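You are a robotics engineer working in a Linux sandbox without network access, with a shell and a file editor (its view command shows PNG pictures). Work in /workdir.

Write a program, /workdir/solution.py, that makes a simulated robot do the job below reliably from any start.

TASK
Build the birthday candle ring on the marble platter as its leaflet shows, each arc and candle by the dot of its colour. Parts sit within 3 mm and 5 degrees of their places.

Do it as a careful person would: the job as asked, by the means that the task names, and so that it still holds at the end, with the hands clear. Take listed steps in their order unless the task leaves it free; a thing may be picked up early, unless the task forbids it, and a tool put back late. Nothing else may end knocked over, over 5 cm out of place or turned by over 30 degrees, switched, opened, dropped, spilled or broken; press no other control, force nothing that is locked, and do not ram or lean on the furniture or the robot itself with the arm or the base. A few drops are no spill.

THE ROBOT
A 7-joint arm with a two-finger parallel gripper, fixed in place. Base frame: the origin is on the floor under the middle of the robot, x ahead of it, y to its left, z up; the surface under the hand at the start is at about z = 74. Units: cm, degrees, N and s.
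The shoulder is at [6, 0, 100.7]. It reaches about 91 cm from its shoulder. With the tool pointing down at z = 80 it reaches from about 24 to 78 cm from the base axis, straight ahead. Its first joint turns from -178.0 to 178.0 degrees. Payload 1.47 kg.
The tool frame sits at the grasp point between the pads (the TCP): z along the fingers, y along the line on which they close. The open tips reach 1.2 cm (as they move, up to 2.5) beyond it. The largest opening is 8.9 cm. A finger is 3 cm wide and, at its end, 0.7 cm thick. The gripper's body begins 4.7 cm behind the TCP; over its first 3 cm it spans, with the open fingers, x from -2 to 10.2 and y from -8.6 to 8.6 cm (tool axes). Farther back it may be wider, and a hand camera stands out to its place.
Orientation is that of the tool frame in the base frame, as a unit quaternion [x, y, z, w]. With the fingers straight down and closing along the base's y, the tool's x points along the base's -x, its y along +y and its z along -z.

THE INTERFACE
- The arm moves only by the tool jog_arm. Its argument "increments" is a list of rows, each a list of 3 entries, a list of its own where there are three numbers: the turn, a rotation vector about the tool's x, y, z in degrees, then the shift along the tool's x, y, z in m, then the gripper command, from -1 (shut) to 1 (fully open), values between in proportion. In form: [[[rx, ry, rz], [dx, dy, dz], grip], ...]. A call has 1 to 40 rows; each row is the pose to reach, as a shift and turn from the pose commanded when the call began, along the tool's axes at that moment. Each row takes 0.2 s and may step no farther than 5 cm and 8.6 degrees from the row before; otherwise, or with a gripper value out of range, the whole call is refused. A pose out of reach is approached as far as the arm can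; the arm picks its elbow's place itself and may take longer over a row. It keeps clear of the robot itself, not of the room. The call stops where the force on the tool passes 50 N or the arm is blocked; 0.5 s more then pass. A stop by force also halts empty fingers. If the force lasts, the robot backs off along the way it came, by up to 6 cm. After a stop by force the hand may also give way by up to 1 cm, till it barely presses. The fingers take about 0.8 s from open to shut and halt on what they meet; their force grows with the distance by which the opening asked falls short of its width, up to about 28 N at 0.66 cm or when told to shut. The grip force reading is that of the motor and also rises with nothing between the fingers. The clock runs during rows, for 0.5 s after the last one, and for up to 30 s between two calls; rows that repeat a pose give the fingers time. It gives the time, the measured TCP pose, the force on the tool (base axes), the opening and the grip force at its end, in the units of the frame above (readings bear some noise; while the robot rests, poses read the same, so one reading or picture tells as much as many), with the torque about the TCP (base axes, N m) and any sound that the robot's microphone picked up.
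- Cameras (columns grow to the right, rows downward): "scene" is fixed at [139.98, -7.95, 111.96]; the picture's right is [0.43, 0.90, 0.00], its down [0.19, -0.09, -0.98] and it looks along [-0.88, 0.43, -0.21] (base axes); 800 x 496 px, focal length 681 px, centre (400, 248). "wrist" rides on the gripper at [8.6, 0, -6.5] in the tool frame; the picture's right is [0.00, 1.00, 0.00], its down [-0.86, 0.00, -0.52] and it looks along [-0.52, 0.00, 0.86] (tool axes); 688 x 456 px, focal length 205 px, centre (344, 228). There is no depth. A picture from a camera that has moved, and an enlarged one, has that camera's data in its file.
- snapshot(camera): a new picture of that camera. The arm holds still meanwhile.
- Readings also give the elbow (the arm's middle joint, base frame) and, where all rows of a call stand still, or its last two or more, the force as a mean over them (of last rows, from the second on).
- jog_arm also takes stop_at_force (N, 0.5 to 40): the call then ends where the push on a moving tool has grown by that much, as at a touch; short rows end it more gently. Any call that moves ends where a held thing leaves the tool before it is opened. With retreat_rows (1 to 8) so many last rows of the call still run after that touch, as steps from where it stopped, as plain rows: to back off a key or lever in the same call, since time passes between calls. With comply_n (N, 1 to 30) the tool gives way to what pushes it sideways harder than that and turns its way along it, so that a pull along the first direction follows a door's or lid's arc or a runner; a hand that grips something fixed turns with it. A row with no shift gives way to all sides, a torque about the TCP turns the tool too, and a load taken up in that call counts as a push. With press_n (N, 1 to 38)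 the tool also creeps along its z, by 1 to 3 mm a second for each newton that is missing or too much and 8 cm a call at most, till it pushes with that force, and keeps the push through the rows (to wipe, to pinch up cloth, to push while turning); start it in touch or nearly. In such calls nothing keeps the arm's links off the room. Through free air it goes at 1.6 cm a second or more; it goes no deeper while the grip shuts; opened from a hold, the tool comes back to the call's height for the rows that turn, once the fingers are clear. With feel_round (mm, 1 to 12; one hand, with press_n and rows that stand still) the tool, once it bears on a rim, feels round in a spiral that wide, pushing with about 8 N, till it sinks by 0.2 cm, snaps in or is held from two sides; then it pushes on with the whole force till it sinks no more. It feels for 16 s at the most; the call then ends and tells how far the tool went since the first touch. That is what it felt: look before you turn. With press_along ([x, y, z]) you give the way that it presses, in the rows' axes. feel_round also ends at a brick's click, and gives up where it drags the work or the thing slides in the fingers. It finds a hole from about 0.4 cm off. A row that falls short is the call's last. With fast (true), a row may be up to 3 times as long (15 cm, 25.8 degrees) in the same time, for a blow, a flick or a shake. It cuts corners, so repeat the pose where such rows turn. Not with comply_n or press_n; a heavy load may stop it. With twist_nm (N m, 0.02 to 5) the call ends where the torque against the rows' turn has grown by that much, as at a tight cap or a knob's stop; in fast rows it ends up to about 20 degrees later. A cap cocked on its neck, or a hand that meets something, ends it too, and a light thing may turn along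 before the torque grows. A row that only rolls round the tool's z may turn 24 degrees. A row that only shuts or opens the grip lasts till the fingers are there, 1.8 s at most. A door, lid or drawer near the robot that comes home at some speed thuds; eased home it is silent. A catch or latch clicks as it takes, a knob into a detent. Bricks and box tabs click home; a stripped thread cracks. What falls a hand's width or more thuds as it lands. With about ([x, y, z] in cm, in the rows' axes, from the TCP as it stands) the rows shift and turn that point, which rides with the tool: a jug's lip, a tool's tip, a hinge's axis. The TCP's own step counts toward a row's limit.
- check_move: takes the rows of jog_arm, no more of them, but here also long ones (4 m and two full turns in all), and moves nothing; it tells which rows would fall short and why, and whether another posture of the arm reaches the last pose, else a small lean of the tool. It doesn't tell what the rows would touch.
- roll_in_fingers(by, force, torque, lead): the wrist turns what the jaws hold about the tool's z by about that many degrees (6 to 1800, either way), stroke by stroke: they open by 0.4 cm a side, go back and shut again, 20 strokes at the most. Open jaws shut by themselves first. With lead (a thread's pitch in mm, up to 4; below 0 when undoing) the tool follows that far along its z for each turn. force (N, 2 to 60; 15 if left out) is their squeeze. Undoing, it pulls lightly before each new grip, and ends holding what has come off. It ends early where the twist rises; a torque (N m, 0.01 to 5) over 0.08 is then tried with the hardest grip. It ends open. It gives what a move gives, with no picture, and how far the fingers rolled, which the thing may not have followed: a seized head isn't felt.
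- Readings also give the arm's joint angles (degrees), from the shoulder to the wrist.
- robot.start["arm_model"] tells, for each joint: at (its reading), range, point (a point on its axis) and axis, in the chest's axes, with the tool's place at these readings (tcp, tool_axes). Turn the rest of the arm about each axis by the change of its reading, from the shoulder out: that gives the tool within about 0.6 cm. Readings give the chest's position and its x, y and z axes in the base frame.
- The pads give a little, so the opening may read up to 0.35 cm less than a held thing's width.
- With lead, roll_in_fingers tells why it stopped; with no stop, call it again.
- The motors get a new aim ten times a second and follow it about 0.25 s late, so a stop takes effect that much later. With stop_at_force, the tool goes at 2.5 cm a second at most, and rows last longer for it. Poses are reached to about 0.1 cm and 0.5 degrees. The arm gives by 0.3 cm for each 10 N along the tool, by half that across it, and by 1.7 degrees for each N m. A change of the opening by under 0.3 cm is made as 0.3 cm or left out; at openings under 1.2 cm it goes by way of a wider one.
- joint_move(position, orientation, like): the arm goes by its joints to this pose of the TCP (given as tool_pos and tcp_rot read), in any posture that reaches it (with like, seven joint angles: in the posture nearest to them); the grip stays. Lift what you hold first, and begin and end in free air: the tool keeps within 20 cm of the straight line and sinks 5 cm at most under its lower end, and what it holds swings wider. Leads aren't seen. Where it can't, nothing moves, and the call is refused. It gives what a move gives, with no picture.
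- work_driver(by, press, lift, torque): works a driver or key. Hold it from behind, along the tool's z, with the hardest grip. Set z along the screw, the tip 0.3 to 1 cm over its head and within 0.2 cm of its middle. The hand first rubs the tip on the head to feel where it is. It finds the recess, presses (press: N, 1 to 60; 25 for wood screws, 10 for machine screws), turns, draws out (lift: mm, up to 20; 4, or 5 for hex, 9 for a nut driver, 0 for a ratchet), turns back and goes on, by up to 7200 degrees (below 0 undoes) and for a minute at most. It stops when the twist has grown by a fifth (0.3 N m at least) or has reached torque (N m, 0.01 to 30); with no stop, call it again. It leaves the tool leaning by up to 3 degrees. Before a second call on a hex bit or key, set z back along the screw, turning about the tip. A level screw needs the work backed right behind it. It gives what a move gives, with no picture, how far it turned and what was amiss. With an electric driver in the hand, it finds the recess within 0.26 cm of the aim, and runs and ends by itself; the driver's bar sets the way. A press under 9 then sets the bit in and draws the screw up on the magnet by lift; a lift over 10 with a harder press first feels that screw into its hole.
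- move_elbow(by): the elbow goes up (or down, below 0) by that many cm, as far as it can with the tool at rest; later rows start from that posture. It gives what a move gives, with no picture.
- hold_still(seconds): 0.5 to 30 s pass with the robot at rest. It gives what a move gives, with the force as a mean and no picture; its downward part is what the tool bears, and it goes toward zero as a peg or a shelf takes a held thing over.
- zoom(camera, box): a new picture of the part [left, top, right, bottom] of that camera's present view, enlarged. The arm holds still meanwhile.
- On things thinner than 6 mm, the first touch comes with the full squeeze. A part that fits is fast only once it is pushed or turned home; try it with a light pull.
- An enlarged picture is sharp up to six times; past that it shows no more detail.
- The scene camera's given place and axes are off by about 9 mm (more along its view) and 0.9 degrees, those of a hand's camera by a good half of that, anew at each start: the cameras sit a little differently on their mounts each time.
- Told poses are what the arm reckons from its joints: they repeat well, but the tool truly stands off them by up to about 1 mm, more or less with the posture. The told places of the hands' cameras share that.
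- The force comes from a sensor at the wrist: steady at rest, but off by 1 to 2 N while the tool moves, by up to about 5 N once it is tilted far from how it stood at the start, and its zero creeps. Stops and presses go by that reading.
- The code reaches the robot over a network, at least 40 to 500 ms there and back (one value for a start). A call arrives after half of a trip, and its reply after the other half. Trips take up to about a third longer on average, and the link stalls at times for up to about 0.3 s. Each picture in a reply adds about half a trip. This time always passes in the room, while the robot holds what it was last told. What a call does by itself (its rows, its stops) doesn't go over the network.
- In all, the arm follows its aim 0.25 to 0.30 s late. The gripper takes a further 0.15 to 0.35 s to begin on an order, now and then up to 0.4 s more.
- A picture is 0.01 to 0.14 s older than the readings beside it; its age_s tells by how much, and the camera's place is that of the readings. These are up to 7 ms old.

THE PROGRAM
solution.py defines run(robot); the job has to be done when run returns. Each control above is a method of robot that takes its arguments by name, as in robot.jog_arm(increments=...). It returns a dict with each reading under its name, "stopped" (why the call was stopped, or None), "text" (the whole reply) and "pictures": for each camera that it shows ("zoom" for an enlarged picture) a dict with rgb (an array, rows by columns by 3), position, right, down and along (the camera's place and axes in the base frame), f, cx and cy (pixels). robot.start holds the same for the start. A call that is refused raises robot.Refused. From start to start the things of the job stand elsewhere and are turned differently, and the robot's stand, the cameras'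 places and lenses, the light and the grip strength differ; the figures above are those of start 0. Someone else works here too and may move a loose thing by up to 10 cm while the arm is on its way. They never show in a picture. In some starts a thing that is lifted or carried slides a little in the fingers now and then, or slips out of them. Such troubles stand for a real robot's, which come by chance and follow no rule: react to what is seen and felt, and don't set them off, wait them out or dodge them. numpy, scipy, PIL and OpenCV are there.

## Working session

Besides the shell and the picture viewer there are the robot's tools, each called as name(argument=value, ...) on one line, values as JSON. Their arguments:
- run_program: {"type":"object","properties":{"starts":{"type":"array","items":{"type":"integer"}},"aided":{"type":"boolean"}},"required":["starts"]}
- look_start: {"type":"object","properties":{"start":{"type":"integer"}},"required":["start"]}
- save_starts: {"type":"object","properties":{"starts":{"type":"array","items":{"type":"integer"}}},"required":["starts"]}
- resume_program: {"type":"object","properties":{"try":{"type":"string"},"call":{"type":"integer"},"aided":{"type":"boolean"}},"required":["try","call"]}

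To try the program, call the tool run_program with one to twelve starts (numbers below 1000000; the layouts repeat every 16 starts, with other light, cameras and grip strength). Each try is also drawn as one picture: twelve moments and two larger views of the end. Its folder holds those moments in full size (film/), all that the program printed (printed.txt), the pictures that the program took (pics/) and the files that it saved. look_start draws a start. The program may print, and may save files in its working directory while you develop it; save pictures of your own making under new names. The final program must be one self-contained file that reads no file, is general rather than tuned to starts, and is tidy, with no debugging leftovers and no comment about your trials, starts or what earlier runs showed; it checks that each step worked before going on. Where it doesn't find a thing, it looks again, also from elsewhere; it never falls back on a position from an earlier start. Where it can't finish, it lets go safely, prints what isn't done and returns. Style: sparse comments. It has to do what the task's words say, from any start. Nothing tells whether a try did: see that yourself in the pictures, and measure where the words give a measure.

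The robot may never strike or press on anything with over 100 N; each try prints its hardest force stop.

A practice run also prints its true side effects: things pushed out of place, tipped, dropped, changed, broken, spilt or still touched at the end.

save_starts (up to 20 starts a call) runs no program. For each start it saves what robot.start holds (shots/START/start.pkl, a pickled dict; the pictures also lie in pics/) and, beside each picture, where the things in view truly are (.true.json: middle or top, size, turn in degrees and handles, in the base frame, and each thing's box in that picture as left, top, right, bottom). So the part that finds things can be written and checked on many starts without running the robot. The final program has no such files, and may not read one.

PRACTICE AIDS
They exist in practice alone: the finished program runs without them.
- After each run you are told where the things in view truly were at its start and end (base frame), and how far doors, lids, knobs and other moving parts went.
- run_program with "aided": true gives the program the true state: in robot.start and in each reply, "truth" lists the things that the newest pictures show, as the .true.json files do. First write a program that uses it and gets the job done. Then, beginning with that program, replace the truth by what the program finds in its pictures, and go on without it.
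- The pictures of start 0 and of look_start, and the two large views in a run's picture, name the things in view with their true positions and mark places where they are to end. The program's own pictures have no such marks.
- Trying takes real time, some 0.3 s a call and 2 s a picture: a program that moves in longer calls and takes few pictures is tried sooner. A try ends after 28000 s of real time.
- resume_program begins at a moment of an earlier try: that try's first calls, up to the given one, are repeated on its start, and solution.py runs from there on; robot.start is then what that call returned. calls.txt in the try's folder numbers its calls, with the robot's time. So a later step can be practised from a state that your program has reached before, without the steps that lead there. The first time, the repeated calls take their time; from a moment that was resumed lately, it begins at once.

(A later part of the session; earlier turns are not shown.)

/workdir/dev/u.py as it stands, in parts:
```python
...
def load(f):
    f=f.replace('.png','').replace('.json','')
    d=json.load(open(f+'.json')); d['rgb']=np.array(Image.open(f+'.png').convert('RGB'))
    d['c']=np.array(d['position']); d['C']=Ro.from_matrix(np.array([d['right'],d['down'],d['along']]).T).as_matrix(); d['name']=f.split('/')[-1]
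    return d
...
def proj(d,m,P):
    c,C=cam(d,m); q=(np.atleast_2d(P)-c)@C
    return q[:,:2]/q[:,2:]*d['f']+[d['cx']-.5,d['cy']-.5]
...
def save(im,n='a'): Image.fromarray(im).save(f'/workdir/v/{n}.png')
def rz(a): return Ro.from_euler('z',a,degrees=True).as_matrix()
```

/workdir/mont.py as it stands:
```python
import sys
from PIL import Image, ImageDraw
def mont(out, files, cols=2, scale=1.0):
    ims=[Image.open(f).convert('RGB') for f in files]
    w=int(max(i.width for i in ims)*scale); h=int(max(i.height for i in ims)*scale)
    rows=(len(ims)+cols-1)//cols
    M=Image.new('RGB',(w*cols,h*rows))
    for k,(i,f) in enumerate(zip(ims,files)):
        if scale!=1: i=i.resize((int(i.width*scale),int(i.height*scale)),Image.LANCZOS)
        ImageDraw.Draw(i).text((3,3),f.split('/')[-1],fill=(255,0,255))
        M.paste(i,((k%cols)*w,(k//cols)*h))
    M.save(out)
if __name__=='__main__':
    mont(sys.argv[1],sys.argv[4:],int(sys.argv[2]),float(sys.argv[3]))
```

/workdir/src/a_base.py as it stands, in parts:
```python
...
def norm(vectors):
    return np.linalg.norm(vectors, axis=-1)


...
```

run_program(starts=[1,2,4,5,6,10,11,12,13,14,15,16], aided=true)

```text
start 1: the program ran to its end; ended at 55 s after 31 calls; force stops 0; side effects: none; picture: runs/005_start1/film.png
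truly, at the start (base frame, cm): round marble platter middle [22.5, 52.5, 75.7], turned 0.0 degrees; red wooden arc middle [0.9, 52.9, 75.0], turned 45.0 degrees; brass candle cup middle [16.5, 35.1, 75.4], turned 10.0 degrees; red candle middle [44.0, 42.1, 80.0], turned -3.0 degrees; yellow wooden arc middle [0.3, 37.1, 75.0], turned 44.0 degrees; brass candle cup middle [34.5, 30.6, 75.4], turned 174.0 degrees; yellow candle middle [44.5, 51.2, 80.0], turned -3.0 degrees; green wooden arc middle [-1.9, 61.4, 75.0], turned 41.0 degrees; brass candle cup middle [37.2, 64.0, 75.4], turned 49.0 degrees; green candle middle [43.7, 37.5, 80.0], turned -3.0 degrees; blue wooden arc middle [-1.6, 43.6, 75.0], turned 49.0 degrees; brass candle cup middle [48.7, 34.8, 75.4], turned 177.0 degrees; blue candle middle [44.3, 46.6, 80.0], turned -3.0 degrees; toadstool stem middle [24.2, 67.7, 76.9], turned 9.0 degrees; toadstool hat middle [23.7, 34.2, 75.2], turned 22.0 degrees; candle rack middle [41.5, 46.9, 75.0], turned -3.0 degrees
truly, at the end (base frame, cm): round marble platter middle [22.5, 52.5, 75.7], turned 0.0 degrees; red wooden arc middle [0.9, 52.9, 75.0], turned 45.0 degrees; brass candle cup middle [16.5, 35.1, 75.4], turned 10.0 degrees; red candle middle [44.0, 42.1, 80.0], turned -3.0 degrees; yellow wooden arc middle [0.3, 37.1, 75.0], turned 44.0 degrees; brass candle cup middle [34.5, 30.6, 75.4], turned 174.0 degrees; yellow candle middle [44.5, 51.2, 80.0], turned -3.0 degrees; green wooden arc middle [-1.9, 61.4, 75.0], turned 41.0 degrees; brass candle cup middle [37.2, 64.0, 75.4], turned 49.0 degrees; green candle middle [43.7, 37.5, 80.0], turned -3.0 degrees; blue wooden arc middle [-1.6, 43.6, 75.0], turned 49.0 degrees; brass candle cup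 middle [48.7, 34.8, 75.4], turned 177.0 degrees; blue candle middle [44.3, 46.6, 80.0], turned -3.0 degrees; toadstool stem middle [24.2, 67.7, 76.9], turned 9.0 degrees; toadstool hat middle [23.7, 34.2, 75.2], turned 22.0 degrees; candle ring leaflet middle [16.6, 84.1, 87.3], turned -9.0 degrees
FAIL clock: 20.5
tool_pos: [24.56, 58.89, 91.36]
tcp_rot: [0.731, 0.661, -0.144, 0.087]
contact_force: [-1.0, 0.3, -0.3]
torque: [-0.06, -0.15, 0.05]
finger_gap: 8.87
gripper_force: 0.0
joint angles: [71.8, 65.0, 4.0, 23.2, -3.6, 111.2, -10.9]
elbow: [14.71, 27.38, 108.3]
out of reach, approached as far as the arm can: row 16 (row 16: the arm is stretched; short by 0.4 cm and 6.0 degrees)
joints allow a turn about the tool's z of: [190.0, -170.0]
chest position: [0.0, 0.01, 100.7]
chest axes: [[1.0, 0.0, 0.0], [0.0, 1.0, 0.0], [0.0, 0.0, 1.0]]

start 2: the program ran to its end; ended at 50 s after 32 calls; force stops 0; side effects: none; picture: runs/005_start2/film.png
truly, at the start (base frame, cm): round marble platter middle [29.6, 50.2, 75.7], turned 2.0 degrees; red wooden arc middle [4.1, 48.1, 75.0], turned 53.0 degrees; brass candle cup middle [48.9, 27.8, 75.4], turned 78.0 degrees; red candle middle [50.3, 38.3, 80.0], turned 0.0 degrees; yellow wooden arc middle [6.2, 32.3, 75.0], turned 45.0 degrees; brass candle cup middle [36.3, 35.3, 75.4], turned -39.0 degrees; yellow candle middle [50.3, 47.5, 80.0], turned 0.0 degrees; green wooden arc middle [5.9, 55.7, 75.0], turned 45.0 degrees; brass candle cup middle [44.5, 57.3, 75.4], turned -47.0 degrees; green candle middle [50.3, 33.7, 80.0], turned 0.0 degrees; blue wooden arc middle [6.5, 37.5, 75.0], turned 46.0 degrees; brass candle cup middle [37.9, 28.4, 75.4], turned -39.0 degrees; blue candle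 middle [50.3, 42.9, 80.0], turned 0.0 degrees; toadstool stem middle [52.6, 59.9, 76.9], turned 17.0 degrees; toadstool hat middle [23.2, 33.2, 75.2], turned -172.0 degrees
truly, at the end (base frame, cm): round marble platter middle [29.6, 50.2, 75.7], turned 2.0 degrees; red wooden arc middle [4.1, 48.1, 75.0], turned 53.0 degrees; brass candle cup middle [48.9, 27.8, 75.4], turned 78.0 degrees; red candle middle [50.3, 38.3, 80.0], turned 0.0 degrees; yellow wooden arc middle [6.2, 32.3, 75.0], turned 45.0 degrees; brass candle cup middle [36.3, 35.3, 75.4], turned -39.0 degrees; yellow candle middle [50.3, 47.5, 80.0], turned 0.0 degrees; green wooden arc middle [5.9, 55.7, 75.0], turned 45.0 degrees; brass candle cup middle [44.5, 57.3, 75.4], turned -47.0 degrees; green candle middle [50.3, 33.7, 80.0], turned 0.0 degrees; blue wooden arc middle [6.5, 37.5, 75.0], turned 46.0 degrees; brass candle cup middle [37.9, 28.4, 75.4], turned -39.0 degrees; blue candle middle [50.3, 42.9, 80.0], turned 0.0 degrees; toadstool stem middle [52.6, 59.9, 76.9], turned 17.0 degrees; toadstool hat middle [23.2, 33.2, 75.2], turned -172.0 degrees; candle ring leaflet middle [22.6, 78.4, 87.3], turned 11.0 degrees
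FAIL clock: 21.3
tool_pos: [32.52, 56.01, 91.32]
tcp_rot: [0.761, 0.627, -0.148, 0.071]
contact_force: [-1.0, -0.2, -0.1]
torque: [0.03, -0.15, 0.04]
finger_gap: 8.88
gripper_force: 0.1
joint angles: [62.6, 65.8, 11.1, 22.0, -9.6, 111.5, -12.2]
elbow: [18.41, 26.09, 107.97]
out of reach, approached as far as the arm can: row 15 (row 15: the arm is stretched; short by 0.3 cm and 3.0 degrees)
joints allow a turn about the tool's z of: [190.0, -160.0]
chest position: [0.01, 0.01, 100.69]
chest axes: [[1.0, 0.0, 0.0], [0.0, 1.0, -0.0001], [0.0, 0.0001, 1.0]]

start 4: the program ran to its end; ended at 55 s after 31 calls; force stops 0; side effects: none; picture: runs/005_start4/film.png
truly, at the start (base frame, cm): round marble platter middle [40.8, -31.8, 75.7], turned -86.0 degrees; red wooden arc middle [43.0, -6.0, 75.0], turned -74.0 degrees; brass candle cup middle [56.7, -51.0, 75.4], turned -60.0 degrees; red candle middle [33.3, -55.3, 80.0], turned -90.0 degrees; yellow wooden arc middle [27.6, -10.6, 75.0], turned -41.0 degrees; brass candle cup middle [23.6, -39.3, 75.4], turned -95.0 degrees; yellow candle middle [42.5, -55.3, 80.0], turned -90.0 degrees; green wooden arc middle [52.5, -7.5, 75.0], turned -34.0 degrees; brass candle cup middle [37.9, -49.7, 76.0], turned -90.0 degrees; green candle middle [28.7, -55.3, 80.0], turned -90.0 degrees; blue wooden arc middle [35.1, -11.2, 75.0], turned -45.0 degrees; brass candle cup middle [21.8, -46.3, 75.4], turned -39.0 degrees; blue candle middle [37.9, -55.3, 80.0], turned -90.0 degrees; toadstool stem middle [56.7, -43.4, 76.9], turned 76.0 degrees; toadstool hat middle [24.6, -24.5, 75.2], turned -86.0 degrees; candle rack middle [38.0, -52.5, 75.0], turned -90.0 degrees
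truly, at the end (base frame, cm): round marble platter middle [40.8, -31.8, 75.7], turned -86.0 degrees; red wooden arc middle [43.0, -6.0, 75.0], turned -74.0 degrees; brass candle cup middle [56.7, -51.0, 75.4], turned -60.0 degrees; red candle middle [33.3, -55.3, 80.0], turned -90.0 degrees; yellow wooden arc middle [27.6, -10.6, 75.0], turned -41.0 degrees; brass candle cup middle [23.6, -39.3, 75.4], turned -95.0 degrees; yellow candle middle [42.5, -55.3, 80.0], turned -90.0 degrees; green wooden arc middle [52.5, -7.5, 75.0], turned -34.0 degrees; brass candle cup middle [37.9, -49.7, 76.0], turned -90.0 degrees; green candle middle [28.7, -55.3, 80.0], turned -90.0 degrees; blue wooden arc middle [35.1, -11.2, 75.0], turned -45.0 degrees; brass candle cup middle [21.8, -46.3, 75.4], turned -39.0 degrees; blue candle middle [37.9, -55.3, 80.0], turned -90.0 degrees; toadstool stem middle [56.7, -43.4, 76.9], turned 76.0 degrees; toadstool hat middle [24.6, -24.5, 75.2], turned -86.0 degrees; candle ring leaflet middle [73.7, -32.3, 87.3], turned -94.0 degrees

start 5: the program ran to its end; ended at 54 s after 32 calls; force stops 0; side effects: none; picture: runs/005_start5/film.png
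truly, at the start (base frame, cm): round marble platter middle [27.5, 54.1, 75.7], turned -9.0 degrees; red wooden arc middle [5.9, 52.9, 75.0], turned 45.0 degrees; brass candle cup middle [42.1, 31.7, 75.4], turned -156.0 degrees; red candle middle [50.3, 43.3, 80.0], turned 0.0 degrees; yellow wooden arc middle [5.9, 37.1, 75.0], turned 46.0 degrees; brass candle cup middle [52.8, 32.7, 75.3], turned -175.0 degrees; yellow candle middle [50.3, 52.5, 80.0], turned 0.0 degrees; green wooden arc middle [5.9, 62.6, 75.0], turned 40.0 degrees; brass candle cup middle [44.7, 47.9, 76.0], turned 0.0 degrees; green candle middle [50.3, 38.7, 80.0], turned 0.0 degrees; blue wooden arc middle [3.6, 44.5, 75.0], turned 37.0 degrees; brass candle cup middle [54.5, 47.3, 75.4], turned -109.0 degrees; blue candle middle [50.3, 47.9, 80.0], turned 0.0 degrees; toadstool stem middle [48.6, 67.3, 76.9], turned -121.0 degrees; toadstool hat middle [32.4, 36.5, 75.2], turned 51.0 degrees
truly, at the end (base frame, cm): round marble platter middle [27.5, 54.1, 75.7], turned -9.0 degrees; red wooden arc middle [5.9, 52.9, 75.0], turned 45.0 degrees; brass candle cup middle [42.1, 31.7, 75.4], turned -156.0 degrees; red candle middle [50.3, 43.3, 80.0], turned 0.0 degrees; yellow wooden arc middle [5.9, 37.1, 75.0], turned 46.0 degrees; brass candle cup middle [52.8, 32.7, 75.3], turned -175.0 degrees; yellow candle middle [50.3, 52.5, 80.0], turned 0.0 degrees; green wooden arc middle [5.9, 62.6, 75.0], turned 40.0 degrees; brass candle cup middle [44.7, 47.9, 76.0], turned 0.0 degrees; green candle middle [50.3, 38.7, 80.0], turned 0.0 degrees; blue wooden arc middle [3.6, 44.5, 75.0], turned 37.0 degrees; brass candle cup middle [54.5, 47.3, 75.4], turned -109.0 degrees; blue candle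 middle [50.3, 47.9, 80.0], turned 0.0 degrees; toadstool stem middle [48.6, 67.3, 76.9], turned -121.0 degrees; toadstool hat middle [32.4, 36.5, 75.2], turned 51.0 degrees; yellow t-shirt middle [-37.4, 59.7, 76.6], its own corners (two of the hem, then the upper outer ends) [[-36.6, 61.5, 74.1], [-42.4, 58.1, 74.1], [-46.1, 55.9, 74.5], [-30.1, 66.4, 74.1]], the middle of its top edge [-48.9, 59.7, 74.1], 24% lying open
FAIL clock: 22.2
tool_pos: [29.63, 58.9, 91.34]
tcp_rot: [0.651, 0.747, -0.128, 0.045]
contact_force: [-0.4, -0.1, -0.7]
torque: [0.01, -0.01, 0.02]
finger_gap: 8.88
gripper_force: 0.0
joint angles: [65.3, 66.5, 15.4, 21.0, -13.5, 108.7, -26.9]
elbow: [16.8, 26.81, 107.79]
out of reach, approached as far as the arm can: row 13 (row 13: the arm is stretched; short by 0.7 cm and 6.0 degrees)
joints allow a turn about the tool's z of: [210.0, -150.0]
chest position: [-0.01, -0.02, 100.7]
chest axes: [[1.0, 0.0001, 0.0], [-0.0001, 1.0, 0.0], [0.0, 0.0, 1.0]]

start 6: the program ran to its end; ended at 48 s after 31 calls; force stops 0; side effects: none; picture: runs/005_start6/film.png
truly, at the start (base frame, cm): round marble platter middle [39.5, -32.7, 75.7], turned -90.0 degrees; red wooden arc middle [45.6, -10.1, 75.0], turned -43.0 degrees; brass candle cup middle [41.7, -60.5, 75.4], turned 46.0 degrees; red candle middle [34.4, -54.5, 80.0], turned -85.0 degrees; yellow wooden arc middle [27.5, -9.4, 75.0], turned -52.0 degrees; brass candle cup middle [34.3, -60.5, 75.4], turned 38.0 degrees; yellow candle middle [43.6, -53.8, 80.0], turned -85.0 degrees; green wooden arc middle [52.1, -12.2, 75.0], turned -48.0 degrees; brass candle cup middle [22.9, -55.6, 75.4], turned -116.0 degrees; green candle middle [29.9, -54.9, 80.0], turned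 -85.0 degrees; blue wooden arc middle [35.8, -9.4, 75.0], turned -31.0 degrees; brass candle cup middle [56.6, -39.6, 75.4], turned -129.0 degrees; blue candle middle [39.0, -54.2, 80.0], turned -85.0 degrees; toadstool stem middle [55.6, -46.2, 76.9], turned 52.0 degrees; toadstool hat middle [22.9, -37.4, 75.2], turned -69.0 degrees; candle rack middle [38.9, -51.4, 75.0], turned -85.0 degrees
truly, at the end (base frame, cm): round marble platter middle [39.5, -32.7, 75.7], turned -90.0 degrees; red wooden arc middle [45.6, -10.1, 75.0], turned -43.0 degrees; brass candle cup middle [41.7, -60.5, 75.4], turned 46.0 degrees; red candle middle [34.4, -54.5, 80.0], turned -85.0 degrees; yellow wooden arc middle [27.5, -9.4, 75.0], turned -52.0 degrees; brass candle cup middle [34.3, -60.5, 75.4], turned 38.0 degrees; yellow candle middle [43.6, -53.8, 80.0], turned -85.0 degrees; green wooden arc middle [52.1, -12.2, 75.0], turned -48.0 degrees; brass candle cup middle [22.9, -55.6, 75.4], turned -116.0 degrees; green candle middle [29.9, -54.9, 80.0], turned -85.0 degrees; blue wooden arc middle [35.8, -9.4, 75.0], turned -31.0 degrees; brass candle cup middle [56.6, -39.6, 75.4], turned -129.0 degrees; blue candle middle [39.0, -54.2, 80.0], turned -85.0 degrees; toadstool stem middle [55.6, -46.2, 76.9], turned 52.0 degrees; toadstool hat middle [22.9, -37.4, 75.2], turned -69.0 degrees; candle ring leaflet middle [74.1, -25.8, 87.3], turned -81.0 degrees

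start 10: the program ran to its end; ended at 60 s after 31 calls; force stops 0; side effects: none; picture: runs/005_start10/film.png
truly, at the start (base frame, cm): round marble platter middle [32.5, 47.5, 75.7], turned 0.0 degrees; red wooden arc middle [11.2, 50.2, 75.0], turned 54.0 degrees; brass candle cup middle [43.9, 31.4, 75.4], turned -173.0 degrees; red candle middle [55.3, 38.3, 80.0], turned 0.0 degrees; yellow wooden arc middle [10.6, 33.0, 75.0], turned 44.0 degrees; brass candle cup middle [45.0, 24.9, 75.4], turned -121.0 degrees; yellow candle middle [55.3, 47.5, 80.0], turned 0.0 degrees; green wooden arc middle [7.9, 56.0, 75.0], turned 51.0 degrees; brass candle cup middle [24.7, 30.4, 75.4], turned 39.0 degrees; green candle middle [55.3, 33.7, 80.0], turned 0.0 degrees; blue wooden arc middle [11.9, 39.2, 75.0], turned 54.0 degrees; brass candle cup middle [59.1, 26.5, 75.4], turned -132.0 degrees; blue candle middle [55.3, 42.9, 80.0], turned 0.0 degrees; toadstool stem middle [60.8, 32.9, 76.9], turned 172.0 degrees; toadstool hat middle [33.4, 29.3, 75.2], turned 14.0 degrees; candle ring leaflet middle [23.7, 76.7, 87.3], turned -1.0 degrees
truly, at the end (base frame, cm): round marble platter middle [32.5, 47.5, 75.7], turned 0.0 degrees; red wooden arc middle [11.2, 50.2, 75.0], turned 54.0 degrees; brass candle cup middle [43.9, 31.4, 75.4], turned -173.0 degrees; red candle middle [55.3, 38.3, 80.0], turned 0.0 degrees; yellow wooden arc middle [10.6, 33.0, 75.0], turned 44.0 degrees; brass candle cup middle [45.0, 24.9, 75.4], turned -121.0 degrees; yellow candle middle [55.3, 47.5, 80.0], turned 0.0 degrees; green wooden arc middle [7.9, 56.0, 75.0], turned 51.0 degrees; brass candle cup middle [24.7, 30.4, 75.4], turned 39.0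 degrees; green candle middle [55.3, 33.7, 80.0], turned 0.0 degrees; blue wooden arc middle [11.9, 39.2, 75.0], turned 54.0 degrees; brass candle cup middle [59.1, 26.5, 75.4], turned -132.0 degrees; blue candle middle [55.3, 42.9, 80.0], turned 0.0 degrees; toadstool stem middle [60.8, 32.9, 76.9], turned 172.0 degrees; toadstool hat middle [33.4, 29.3, 75.2], turned 14.0 degrees; candle ring leaflet middle [23.7, 76.7, 87.3], turned -1.0 degrees
FAIL clock: 20.8
tool_pos: [35.94, 53.57, 91.32]
tcp_rot: [0.816, 0.55, -0.156, 0.081]
contact_force: [0.5, -0.3, -0.2]
torque: [0.04, 0.08, -0.02]
finger_gap: 8.88
gripper_force: 0.0
joint angles: [63.3, 66.7, -13.2, 20.4, 11.1, 113.5, -9.6]
elbow: [20.1, 25.32, 107.62]
out of reach, approached as far as the arm can: row 17 (row 17: the arm is stretched; short by 0.7 cm and 7.0 degrees)
joints allow a turn about the tool's z of: [190.0, -170.0]
chest position: [-0.01, 0.01, 100.7]
chest axes: [[1.0, 0.0, 0.0], [0.0, 1.0, 0.0], [0.0, 0.0, 1.0]]

start 11: the program ran to its end; ended at 52 s after 31 calls; force stops 0; side effects: none; picture: runs/005_start11/film.png
truly, at the start (base frame, cm): round marble platter middle [40.9, -19.2, 75.7], turned -88.0 degrees; red wooden arc middle [42.9, 5.2, 75.0], turned -46.0 degrees; brass candle cup middle [25.1, -23.7, 75.4], turned -62.0 degrees; red candle middle [33.3, -40.3, 80.0], turned -90.0 degrees; yellow wooden arc middle [27.1, 7.9, 75.0], turned -51.0 degrees; brass candle cup middle [35.4, -45.5, 75.4], turned -84.0 degrees; yellow candle middle [42.5, -40.3, 80.0], turned -90.0 degrees; green wooden arc middle [52.9, 2.4, 75.0], turned -33.0 degrees; brass candle cup middle [59.3, -40.4, 75.4], turned -23.0 degrees; green candle middle [28.7, -40.3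, 80.0], turned -90.0 degrees; blue wooden arc middle [34.6, 5.3, 75.0], turned -53.0 degrees; brass candle cup middle [60.1, -14.5, 75.4], turned 82.0 degrees; blue candle middle [37.9, -40.3, 80.0], turned -90.0 degrees; toadstool stem middle [22.5, -33.9, 76.9], turned 164.0 degrees; toadstool hat middle [24.2, -11.4, 75.2], turned 23.0 degrees; candle rack middle [38.0, -37.5, 75.0], turned -90.0 degrees
truly, at the end (base frame, cm): round marble platter middle [40.9, -19.2, 75.7], turned -88.0 degrees; red wooden arc middle [42.9, 5.2, 75.0], turned -46.0 degrees; brass candle cup middle [25.1, -23.7, 75.4], turned -62.0 degrees; red candle middle [33.3, -40.3, 80.0], turned -90.0 degrees; yellow wooden arc middle [27.1, 7.9, 75.0], turned -51.0 degrees; brass candle cup middle [35.4, -45.5, 75.4], turned -84.0 degrees; yellow candle middle [42.5, -40.3, 80.0], turned -90.0 degrees; green wooden arc middle [52.9, 2.4, 75.0], turned -33.0 degrees; brass candle cup middle [59.3, -40.4, 75.4], turned -23.0 degrees; green candle middle [28.7, -40.3, 80.0], turned -90.0 degrees; blue wooden arc middle [34.6, 5.3, 75.0], turned -53.0 degrees; brass candle cup middle [60.1, -14.5, 75.4], turned 82.0 degrees; blue candle middle [37.9, -40.3, 80.0], turned -90.0 degrees; toadstool stem middle [22.5, -33.9, 76.9], turned 164.0 degrees; toadstool hat middle [24.2, -11.4, 75.2], turned 23.0 degrees; candle ring leaflet middle [74.0, -11.6, 87.3], turned -91.0 degrees

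start 12: the program ran to its end; ended at 45 s after 31 calls; force stops 0; side effects: none; picture: runs/005_start12/film.png
truly, at the start (base frame, cm): round marble platter middle [28.2, 45.5, 75.7], turned 0.0 degrees; red wooden arc middle [6.0, 47.9, 75.0], turned 42.0 degrees; brass candle cup middle [46.6, 70.1, 75.4], turned -134.0 degrees; red candle middle [50.3, 38.3, 80.0], turned 0.0 degrees; yellow wooden arc middle [6.2, 32.3, 75.0], turned 45.0 degrees; brass candle cup middle [55.5, 38.6, 75.4], turned -142.0 degrees; yellow candle middle [50.3, 47.5, 80.0], turned 0.0 degrees; green wooden arc middle [3.0, 55.9, 75.0], turned 39.0 degrees; brass candle cup middle [35.9, 61.9, 75.4], turned 160.0 degrees; green candle middle [50.3, 33.7, 80.0], turned 0.0 degrees; blue wooden arc middle [2.8, 39.1, 75.0], turned 30.0 degrees; brass candle cup middle [54.4, 50.5, 75.4], turned -113.0 degrees; blue candle middle [50.3, 42.9, 80.0], turned 0.0 degrees; toadstool stem middle [36.2, 29.0, 76.9], turned -57.0 degrees; toadstool hat middle [28.1, 30.1, 75.2], turned 102.0 degrees; candle rack middle [47.5, 43.0, 75.0], turned 0.0 degrees
truly, at the end (base frame, cm): round marble platter middle [28.2, 45.5, 75.7], turned 0.0 degrees; red wooden arc middle [6.0, 47.9, 75.0], turned 42.0 degrees; brass candle cup middle [46.6, 70.1, 75.4], turned -134.0 degrees; red candle middle [50.3, 38.3, 80.0], turned 0.0 degrees; yellow wooden arc middle [6.2, 32.3, 75.0], turned 45.0 degrees; brass candle cup middle [55.5, 38.6, 75.4], turned -142.0 degrees; yellow candle middle [50.3, 47.5, 80.0], turned 0.0 degrees; green wooden arc middle [3.0, 55.9, 75.0], turned 39.0 degrees; brass candle cup middle [35.9, 61.9, 75.4], turned 160.0 degrees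; green candle middle [50.3, 33.7, 80.0], turned 0.0 degrees; blue wooden arc middle [2.8, 39.1, 75.0], turned 30.0 degrees; brass candle cup middle [54.4, 50.5, 75.4], turned -113.0 degrees; blue candle middle [50.3, 42.9, 80.0], turned 0.0 degrees; toadstool stem middle [36.2, 29.0, 76.9], turned -57.0 degrees; toadstool hat middle [28.1, 30.1, 75.2], turned 102.0 degrees; candle ring leaflet middle [17.4, 75.2, 87.3], turned 0.0 degrees

start 13: the program ran to its end; ended at 52 s after 32 calls; force stops 0; side effects: none; picture: runs/005_start13/film.png
truly, at the start (base frame, cm): round marble platter middle [44.2, -23.7, 75.7], turned -86.0 degrees; red wooden arc middle [43.3, -2.6, 75.0], turned -51.0 degrees; brass candle cup middle [26.6, -50.6, 75.4], turned 84.0 degrees; red candle middle [39.3, -46.5, 80.0], turned -87.0 degrees; yellow wooden arc middle [27.3, -1.2, 75.0], turned -45.0 degrees; brass candle cup middle [21.7, -34.4, 75.4], turned -169.0 degrees; yellow candle middle [48.5, -46.1, 80.0], turned -87.0 degrees; green wooden arc middle [54.7, 2.5, 75.0], turned -20.0 degrees; brass candle cup middle [28.6, -32.1, 75.4], turned -111.0 degrees; green candle middle [34.7, -46.8, 80.0], turned -87.0 degrees; blue wooden arc middle [34.2, -2.9, 75.0], turned -55.0 degrees; brass candle cup middle [28.8, -24.6, 75.4], turned 167.0 degrees; blue candle middle [43.9, -46.3, 80.0], turned -87.0 degrees; toadstool stem middle [59.6, -41.1, 75.6], turned -70.0 degrees; toadstool hat middle [24.7, -17.0, 75.2], turned 128.0 degrees; candle ring leaflet middle [71.5, -27.3, 87.3], turned -91.0 degrees
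truly, at the end (base frame, cm): round marble platter middle [44.2, -23.7, 75.7], turned -86.0 degrees; red wooden arc middle [43.3, -2.6, 75.0], turned -51.0 degrees; brass candle cup middle [26.6, -50.6, 75.4], turned 84.0 degrees; red candle middle [39.3, -46.5, 80.0], turned -87.0 degrees; yellow wooden arc middle [27.3, -1.2, 75.0], turned -45.0 degrees; brass candle cup middle [21.7, -34.4, 75.4], turned -169.0 degrees; yellow candle middle [48.5, -46.1, 80.0], turned -87.0 degrees; green wooden arc middle [54.7, 2.5, 75.0], turned -20.0 degrees; brass candle cup middle [28.6, -32.1, 75.4], turned -111.0 degrees; green candle middle [34.7, -46.8, 80.0], turned -87.0 degrees; blue wooden arc middle [34.2, -2.9, 75.0], turned -55.0 degrees; brass candle cup middle [28.8, -24.6, 75.4], turned 167.0 degrees; blue candle middle [43.9, -46.3, 80.0], turned -87.0 degrees; toadstool stem middle [59.6, -41.1, 75.6], turned -70.0 degrees; toadstool hat middle [24.7, -17.0, 75.2], turned 128.0 degrees; candle ring leaflet middle [71.5, -27.3, 87.3], turned -91.0 degrees

start 14: the program ran to its end; ended at 51 s after 31 calls; force stops 0; side effects: none; picture: runs/005_start14/film.png
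truly, at the start (base frame, cm): round marble platter middle [28.2, 49.5, 75.7], turned -10.0 degrees; red wooden arc middle [5.9, 47.8, 75.0], turned 33.0 degrees; brass candle cup middle [16.3, 28.4, 75.4], turned -17.0 degrees; red candle middle [50.3, 38.3, 80.0], turned 0.0 degrees; yellow wooden arc middle [4.8, 32.2, 75.0], turned 41.0 degrees; brass candle cup middle [51.1, 59.0, 75.4], turned 17.0 degrees; yellow candle middle [50.3, 47.5, 80.0], turned 0.0 degrees; green wooden arc middle [3.2, 56.2, 75.0], turned 25.0 degrees; brass candle cup middle [45.1, 25.8, 75.4], turned 80.0 degrees; green candle middle [50.3, 33.7, 80.0], turned 0.0 degrees; blue wooden arc middle [4.9, 38.3, 75.0], turned 41.0 degrees; brass candle cup middle [24.6, 33.1, 75.4], turned 169.0 degrees; blue candle middle [50.3, 42.9, 80.0], turned 0.0 degrees; toadstool stem middle [56.4, 35.6, 76.9], turned -82.0 degrees; toadstool hat middle [33.3, 29.1, 75.2], turned 153.0 degrees
truly, at the end (base frame, cm): round marble platter middle [28.2, 49.5, 75.7], turned -10.0 degrees; red wooden arc middle [5.9, 47.8, 75.0], turned 33.0 degrees; brass candle cup middle [16.3, 28.4, 75.4], turned -17.0 degrees; red candle middle [50.3, 38.3, 80.0], turned 0.0 degrees; yellow wooden arc middle [4.8, 32.2, 75.0], turned 41.0 degrees; brass candle cup middle [51.1, 59.0, 75.4], turned 17.0 degrees; yellow candle middle [50.3, 47.5, 80.0], turned 0.0 degrees; green wooden arc middle [3.2, 56.2, 75.0], turned 25.0 degrees; brass candle cup middle [45.1, 25.8, 75.4], turned 80.0 degrees; green candle middle [50.3, 33.7, 80.0], turned 0.0 degrees; blue wooden arc middle [4.9, 38.3, 75.0], turned 41.0 degrees; brass candle cup middle [24.6, 33.1, 75.4], turned 169.0 degrees; blue candle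 middle [50.3, 42.9, 80.0], turned 0.0 degrees; toadstool stem middle [56.4, 35.6, 76.9], turned -82.0 degrees; toadstool hat middle [33.3, 29.1, 75.2], turned 153.0 degrees; candle ring leaflet middle [29.1, 79.1, 87.3], turned -4.0 degrees
FAIL clock: 18.1
tool_pos: [31.11, 55.79, 91.27]
tcp_rot: [0.794, 0.581, -0.156, 0.088]
contact_force: [-0.8, 0.1, -0.9]
torque: [-0.04, -0.09, 0.03]
finger_gap: 8.88
gripper_force: 0.1
joint angles: [68.8, 66.5, -16.5, 21.2, 14.0, 113.6, -9.8]
elbow: [17.79, 26.4, 107.72]
out of reach, approached as far as the arm can: row 17 (row 17: the arm is stretched; short by 0.7 cm and 7.0 degrees)
joints allow a turn about the tool's z of: [190.0, -170.0]
chest position: [-0.0, 0.01, 100.69]
chest axes: [[1.0, 0.0, 0.0], [0.0, 1.0, 0.0], [0.0, 0.0, 1.0]]

start 15: the program ran to its end; ended at 45 s after 31 calls; force stops 0; side effects: none; picture: runs/005_start15/film.png
truly, at the start (base frame, cm): round marble platter middle [37.5, 47.5, 75.7], turned 0.0 degrees; red wooden arc middle [13.8, 48.5, 75.0], turned 60.0 degrees; brass candle cup middle [65.5, 28.6, 75.4], turned 25.0 degrees; red candle middle [60.3, 38.3, 80.0], turned 0.0 degrees; yellow wooden arc middle [14.9, 32.1, 75.0], turned 44.0 degrees; brass candle cup middle [49.8, 56.7, 75.3], turned 42.0 degrees; yellow candle middle [60.3, 47.5, 80.0], turned 0.0 degrees; green wooden arc middle [15.9, 56.7, 75.0], turned 54.0 degrees; brass candle cup middle [40.8, 28.9, 75.4], turned -109.0 degrees; green candle middle [60.3, 33.7, 80.0], turned 0.0 degrees; blue wooden arc middle [13.8, 37.8, 75.0], turned 45.0 degrees; brass candle cup middle [59.1, 62.9, 75.4], turned -32.0 degrees; blue candle middle [60.3, 42.9, 80.0], turned 0.0 degrees; toadstool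 stem middle [66.4, 43.7, 76.9], turned -1.0 degrees; toadstool hat middle [29.1, 32.4, 75.2], turned 4.0 degrees
truly, at the end (base frame, cm): round marble platter middle [37.5, 47.5, 75.7], turned 0.0 degrees; red wooden arc middle [13.8, 48.5, 75.0], turned 60.0 degrees; brass candle cup middle [65.5, 28.6, 75.4], turned 25.0 degrees; red candle middle [60.3, 38.3, 80.0], turned 0.0 degrees; yellow wooden arc middle [14.9, 32.1, 75.0], turned 44.0 degrees; brass candle cup middle [49.8, 56.7, 75.3], turned 42.0 degrees; yellow candle middle [60.3, 47.5, 80.0], turned 0.0 degrees; green wooden arc middle [15.9, 56.7, 75.0], turned 54.0 degrees; brass candle cup middle [40.8, 28.9, 75.4], turned -109.0 degrees; green candle middle [60.3, 33.7, 80.0], turned 0.0 degrees; blue wooden arc middle [13.8, 37.8, 75.0], turned 45.0 degrees; brass candle cup middle [59.1, 62.9, 75.4], turned -32.0 degrees; blue candle middle [60.3, 42.9, 80.0], turned 0.0 degrees; toadstool stem middle [66.4, 43.7, 76.9], turned -1.0 degrees; toadstool hat middle [29.1, 32.4, 75.2], turned 4.0 degrees; candle ring leaflet middle [37.2, 77.8, 87.3], turned -1.0 degrees
FAIL clock: 16.4
tool_pos: [40.87, 52.31, 91.46]
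tcp_rot: [0.765, 0.627, -0.139, 0.044]
contact_force: [-0.6, -0.3, 0.1]
torque: [0.05, -0.1, 0.0]
finger_gap: 8.89
gripper_force: 0.2
joint angles: [56.9, 65.4, -2.6, 22.3, 2.1, 109.2, -22.9]
elbow: [21.9, 24.01, 108.1]
out of reach, approached as far as the arm can: row 14 (row 14: the arm is stretched; short by 0.5 cm and 5.0 degrees)
joints allow a turn about the tool's z of: [200.0, -150.0]
chest position: [0.01, 0.0, 100.7]
chest axes: [[1.0, 0.0, 0.0], [0.0, 1.0, 0.0], [0.0, 0.0, 1.0]]

start 16: the program ran to its end; ended at 56 s after 31 calls; force stops 0; side effects: none; picture: runs/005_start16/film.png
truly, at the start (base frame, cm): round marble platter middle [32.5, 47.5, 75.7], turned 0.0 degrees; red wooden arc middle [9.1, 49.3, 75.0], turned 44.0 degrees; brass candle cup middle [48.5, 27.7, 75.4], turned 75.0 degrees; red candle middle [55.3, 38.3, 80.0], turned 0.0 degrees; yellow wooden arc middle [11.4, 31.9, 75.0], turned 48.0 degrees; brass candle cup middle [54.8, 27.6, 75.4], turned -18.0 degrees; yellow candle middle [55.3, 47.5, 80.0], turned 0.0 degrees; green wooden arc middle [7.2, 55.9, 75.0], turned 57.0 degrees; brass candle cup middle [61.1, 30.4, 75.4], turned -69.0 degrees; green candle middle [55.3, 33.7, 80.0], turned 0.0 degrees; blue wooden arc middle [11.1, 38.0, 75.0], turned 45.0 degrees; brass candle cup middle [47.4, 62.8, 75.4], turned -169.0 degrees; blue candle middle [55.3, 42.9, 80.0], turned 0.0 degrees; toadstool stem middle [54.2, 62.3, 76.9], turned -81.0 degrees; toadstool hat middle [41.1, 30.3, 75.2], turned 115.0 degrees; candle rack middle [52.5, 43.0, 75.0], turned 0.0 degrees
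truly, at the end (base frame, cm): round marble platter middle [32.5, 47.5, 75.7], turned 0.0 degrees; red wooden arc middle [9.1, 49.3, 75.0], turned 44.0 degrees; brass candle cup middle [48.5, 27.7, 75.4], turned 75.0 degrees; red candle middle [55.3, 38.3, 80.0], turned 0.0 degrees; yellow wooden arc middle [11.4, 31.9, 75.0], turned 48.0 degrees; brass candle cup middle [54.8, 27.6, 75.4], turned -18.0 degrees; yellow candle middle [55.3, 47.5, 80.0], turned 0.0 degrees; green wooden arc middle [7.2, 55.9, 75.0], turned 57.0 degrees; brass candle cup middle [61.1, 30.4, 75.4], turned -69.0 degrees; green candle middle [55.3, 33.7, 80.0], turned 0.0 degrees; blue wooden arc middle [11.1, 38.0, 75.0], turned 45.0 degrees; brass candle cup middle [47.4, 62.8, 75.4], turned -169.0 degrees; blue candle middle [55.3, 42.9, 80.0], turned 0.0 degrees; toadstool stem middle [54.2, 62.3, 76.9], turned -81.0 degrees; toadstool hat middle [41.1, 30.3, 75.2], turned 115.0 degrees; candle ring leaflet middle [26.5, 77.9, 87.3], turned 5.0 degrees
FAIL clock: 20.5
tool_pos: [35.97, 53.46, 91.35]
tcp_rot: [0.815, 0.551, -0.158, 0.079]
contact_force: [1.0, -0.1, -0.5]
torque: [-0.02, 0.14, -0.05]
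finger_gap: 8.88
gripper_force: 0.0
joint angles: [61.1, 64.0, -1.5, 25.0, 1.3, 111.3, -7.7]
elbow: [19.99, 25.0, 108.79]
out of reach, approached as far as the arm can: row 17 (row 17: the arm is stretched; short by 0.7 cm and 7.0 degrees)
joints allow a turn about the tool's z of: [190.0, -170.0]
chest position: [0.0, 0.02, 100.7]
chest axes: [[1.0, 0.0, 0.0], [0.0, 1.0, 0.0], [0.0, 0.0, 1.0]]
```

```bash
cd /workdir
cat runs/005_start5/log.txt | head -8; python3 mont.py v/a.png 3 0.8 $(ls runs/005_start12/pics/*wrist.png | tail -9)
```

```text
every row is in reach
True [ 0.07  0.02 -0.06] [ 47.    6.3 105.5] [53.6, -16.4, -39.0, 115.4, -10.5, 77.9, 9.3]
[8.5, -12.2, 0.2, 115.6, 0.1, 76.9, -0.2]
True [-0.1  -0.03  0.01] [ 47.    6.3 104.2] [8.5, -32.8, 0.2, 144.8, 0.0, 40.2, 0.1]
True [0.1  0.07 0.08] [25.7 49.4 91.7] [37.9, 2.6, 30.2, 133.0, -3.3, 19.8, 2.5]
True [0.1  0.07 0.04] [28.  54.  91.7] [36.6, 29.6, 38.9, 92.2, -20.0, 65.3, -87.7]
False [-0.73 -2.28 -0.02] [30.4 61.2 91.4] [65.3, 66.5, 15.4, 21.0, -13.5, 108.7, -26.9]
True [0.02 0.01 0.05] [27.  54.3 91.7] [70.8, 23.8, -2.4, 93.9, 1.1, 62.1, 99.8]
```

View /workdir/v/a.png

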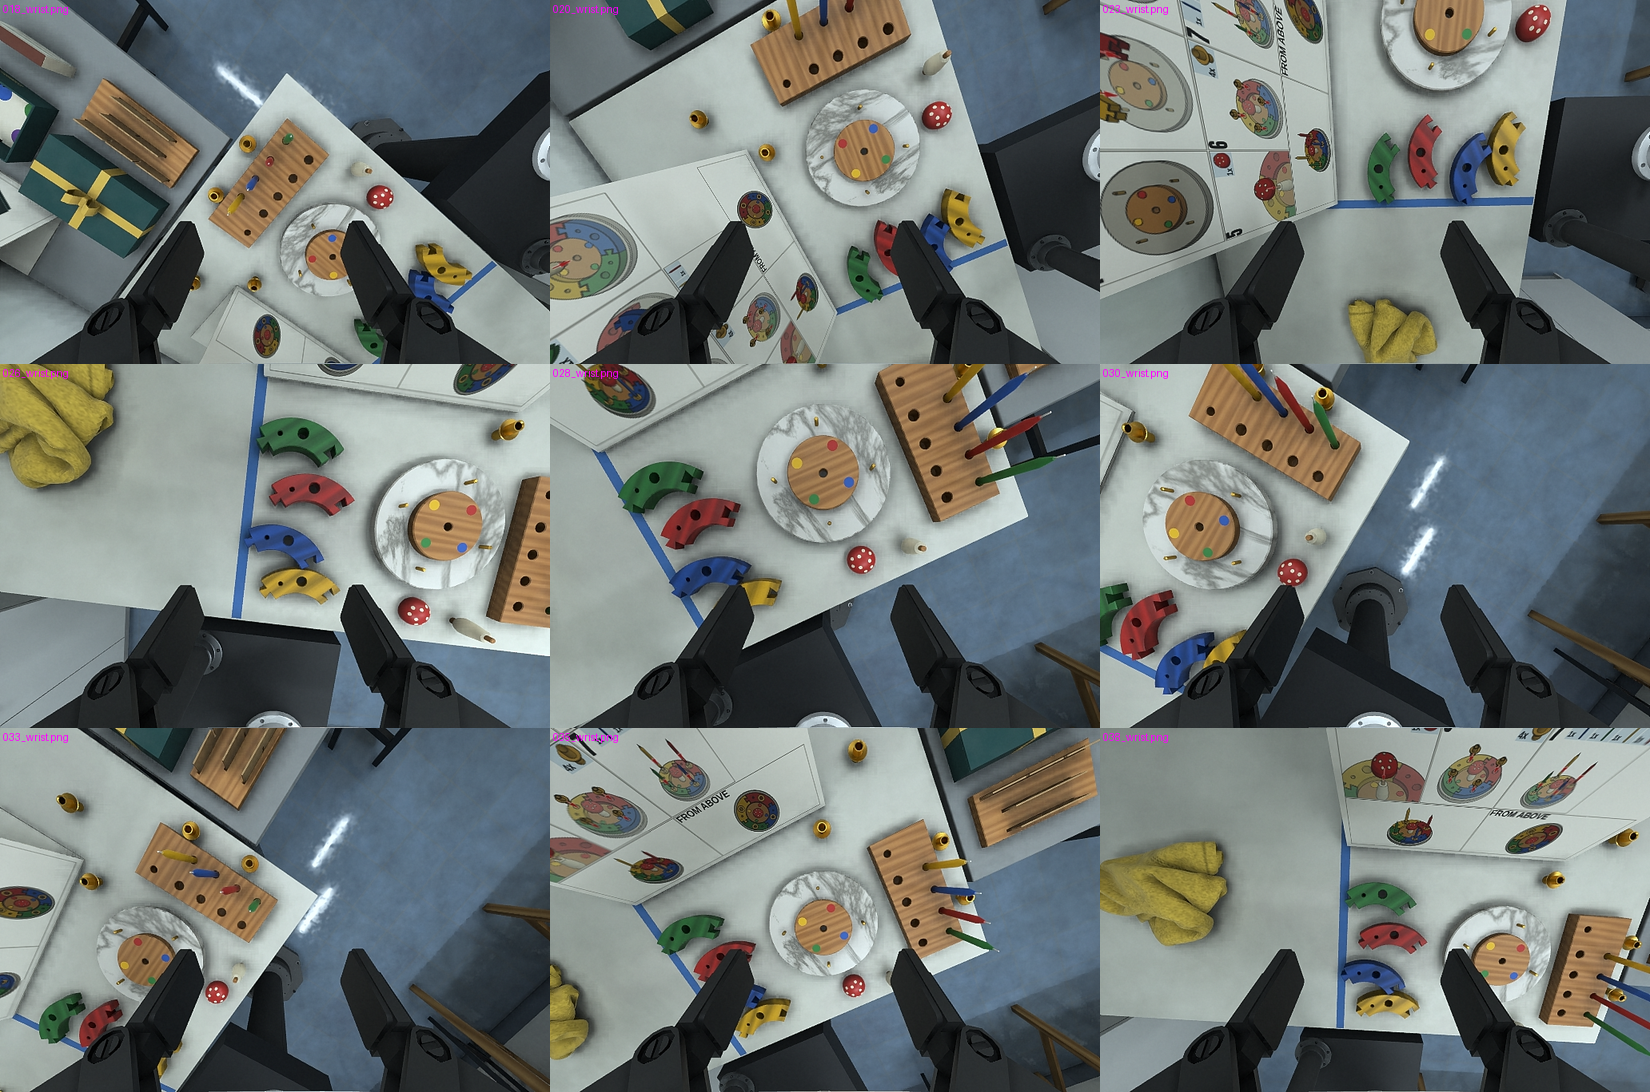

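```bash
cd /workdir/dev; cat >> u.py <<'E'
def truth(s):
    T={}
    for c in ('scene','wrist'):
        for t in json.load(open(f'/workdir/shots/{s%16}/pics/000_{c}.true.json'))['things']:
            T[(t['name'],tuple(t['centre']))]=t
    return list(T.values())
SURVEYS=(1,2,4,5,6,10,11,12,13,14,15,16)
E
cat > c1.py <<'E'
from u import *
m=np.zeros(6); crops=[]
for s in SURVEYS:
    D=[load(f) for f in sorted(glob.glob(f'../runs/005_start{s}/pics/*wrist.png'))[-9:]]
    T=truth(s); P=np.array([t for t in T if 'platter' in t['name']][0]['centre'])
    t=np.linspace(0,6.28,100); ring=lambda r,z: np.c_[P[0]+r*np.cos(t),P[1]+r*np.sin(t),z+0*t]
    def px(d,X):
        uv=proj(d,m,X).round().astype(int); ok=(uv[:,0]>=0)&(uv[:,0]<688)&(uv[:,1]>=0)&(uv[:,1]<265); return d['rgb'][uv[ok,1],uv[ok,0]].astype(float)
    W=[np.median(px(d,ring(13,74)),0) for d in D[3:6]]; w=np.mean(W,0)
    def hs(X,q=(20,50,80)):
        p=np.vstack([px(d,X) for d in D])/w; h=cv2.cvtColor(p[None].astype(np.float32),cv2.COLOR_RGB2HSV)[0]; h[:,0]=(h[:,0]+60)%360-60
        return '%4.0f %.2f %.2f'%tuple(np.median(h,0))
    o=f'{s:2d} {w.round()} {np.ptp([x[0]/x[2] for x in W]):.3f} wood '+hs(ring(2.3,77.2))+' marb '+hs(ring(9,76))
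    for c in ('red','yellow','green','blue'):
        a=[t for t in T if t['name']==c+' wooden arc'][0]; X=np.array(a['centre'])+[0,0,1]+(np.c_[7.7*np.cos(t/20+.3)-4.25,7.7*np.sin(t/20+.3)-4.9,0*t])@rz(a['yaw']).T
        o+=' |'+c[0]+hs(X)
    st=np.array([t for t in T if 'stem' in t['name']][0]['centre']); o+=' |stem'+hs(st+np.random.randn(30,3)*.2)
    print(o)
    best=min(D,key=lambda d: np.linalg.norm(proj(d,m,st)[0]-[344,150])*.2+5*abs(np.hypot(*(d['c']-st)[:2])-20)+1000*(not 30<proj(d,m,st)[0,1]<245))
    u,v=proj(best,m,st)[0].astype(int); im=cv2.getRectSubPix(best['rgb'],(64,64),(float(u),float(v))); f=cv2.GaussianBlur(im/w,(0,0),1.); y=(f[...,0]-f[...,2])/f.max(2)
    crops.append(np.vstack([im,np.repeat((y*1000+50).clip(0,255).astype(np.uint8)[...,None],3,2)]))
save(cv2.resize(np.hstack(crops),None,fx=2,fy=2,interpolation=cv2.INTER_NEAREST))
E
python3 c1.py
```

```text
 1 [193. 194. 185.] 0.006 wood   27 0.51 0.96 marb   38 0.01 1.07 |r  -1 0.61 0.77 |y  41 0.68 0.86 |g 131 0.43 0.49 |b 223 0.60 0.69 |stem  40 0.14 0.87
 2 [168. 165. 150.] 0.020 wood   27 0.52 1.00 marb  249 0.02 1.11 |r  -1 0.63 0.83 |y  41 0.76 0.90 |g 131 0.42 0.55 |b 224 0.59 0.73 |stem  36 0.16 0.90
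 4 [172. 172. 162.] 0.002 wood   27 0.51 0.93 marb  245 0.02 1.05 |r  -1 0.63 0.79 |y  42 0.72 1.08 |g 131 0.43 0.50 |b 224 0.62 0.75 |stem  41 0.14 0.92
 5 [180. 181. 173.] 0.011 wood   28 0.51 0.99 marb  250 0.02 1.09 |r  -0 0.62 0.84 |y  42 0.70 1.01 |g 131 0.43 0.56 |b 224 0.59 0.76 |stem  41 0.16 0.92
 6 [162. 166. 158.] 0.004 wood   27 0.52 0.96 marb  234 0.02 1.08 |r  -1 0.63 0.77 |y  42 0.72 1.00 |g 131 0.42 0.55 |b 224 0.59 0.79 |stem  39 0.16 0.96
10 [169. 174. 166.] 0.004 wood   27 0.51 0.99 marb   42 0.02 1.10 |r  -1 0.61 0.82 |y  41 0.69 1.01 |g 131 0.42 0.52 |b 223 0.61 0.76 |stem  38 0.18 0.68
11 [171. 166. 155.] 0.014 wood   27 0.51 0.95 marb  245 0.02 1.07 |r  -1 0.63 0.82 |y  41 0.74 0.87 |g 131 0.43 0.52 |b 223 0.60 0.75 |stem  35 0.20 0.92
12 [170. 181. 176.] 0.003 wood   27 0.51 0.96 marb  242 0.02 1.06 |r  -1 0.60 0.81 |y  41 0.63 1.00 |g 132 0.43 0.51 |b 223 0.62 0.70 |stem  39 0.15 0.95
13 [159. 170. 170.] 0.010 wood   27 0.50 0.95 marb  232 0.01 1.05 |r  -1 0.61 0.78 |y  42 0.70 0.92 |g 133 0.46 0.49 |b 223 0.63 0.76 |stem  41 0.10 1.19
14 [169. 169. 159.] 0.006 wood   27 0.52 0.96 marb   32 0.02 1.07 |r  -1 0.61 0.81 |y  40 0.62 0.91 |g 132 0.44 0.52 |b 224 0.61 0.72 |stem  34 0.18 0.83
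15 [172. 178. 181.] 0.008 wood   27 0.51 0.95 marb  107 0.01 1.08 |r  -1 0.62 0.82 |y  42 0.75 0.99 |g 133 0.43 0.53 |b 223 0.61 0.74 |stem  38 0.13 1.03
16 [154. 159. 160.] 0.009 wood   27 0.51 0.97 marb  224 0.01 1.05 |r  -1 0.62 0.76 |y  42 0.68 0.96 |g 132 0.45 0.51 |b 223 0.62 0.75 |stem  42 0.14 0.88
```

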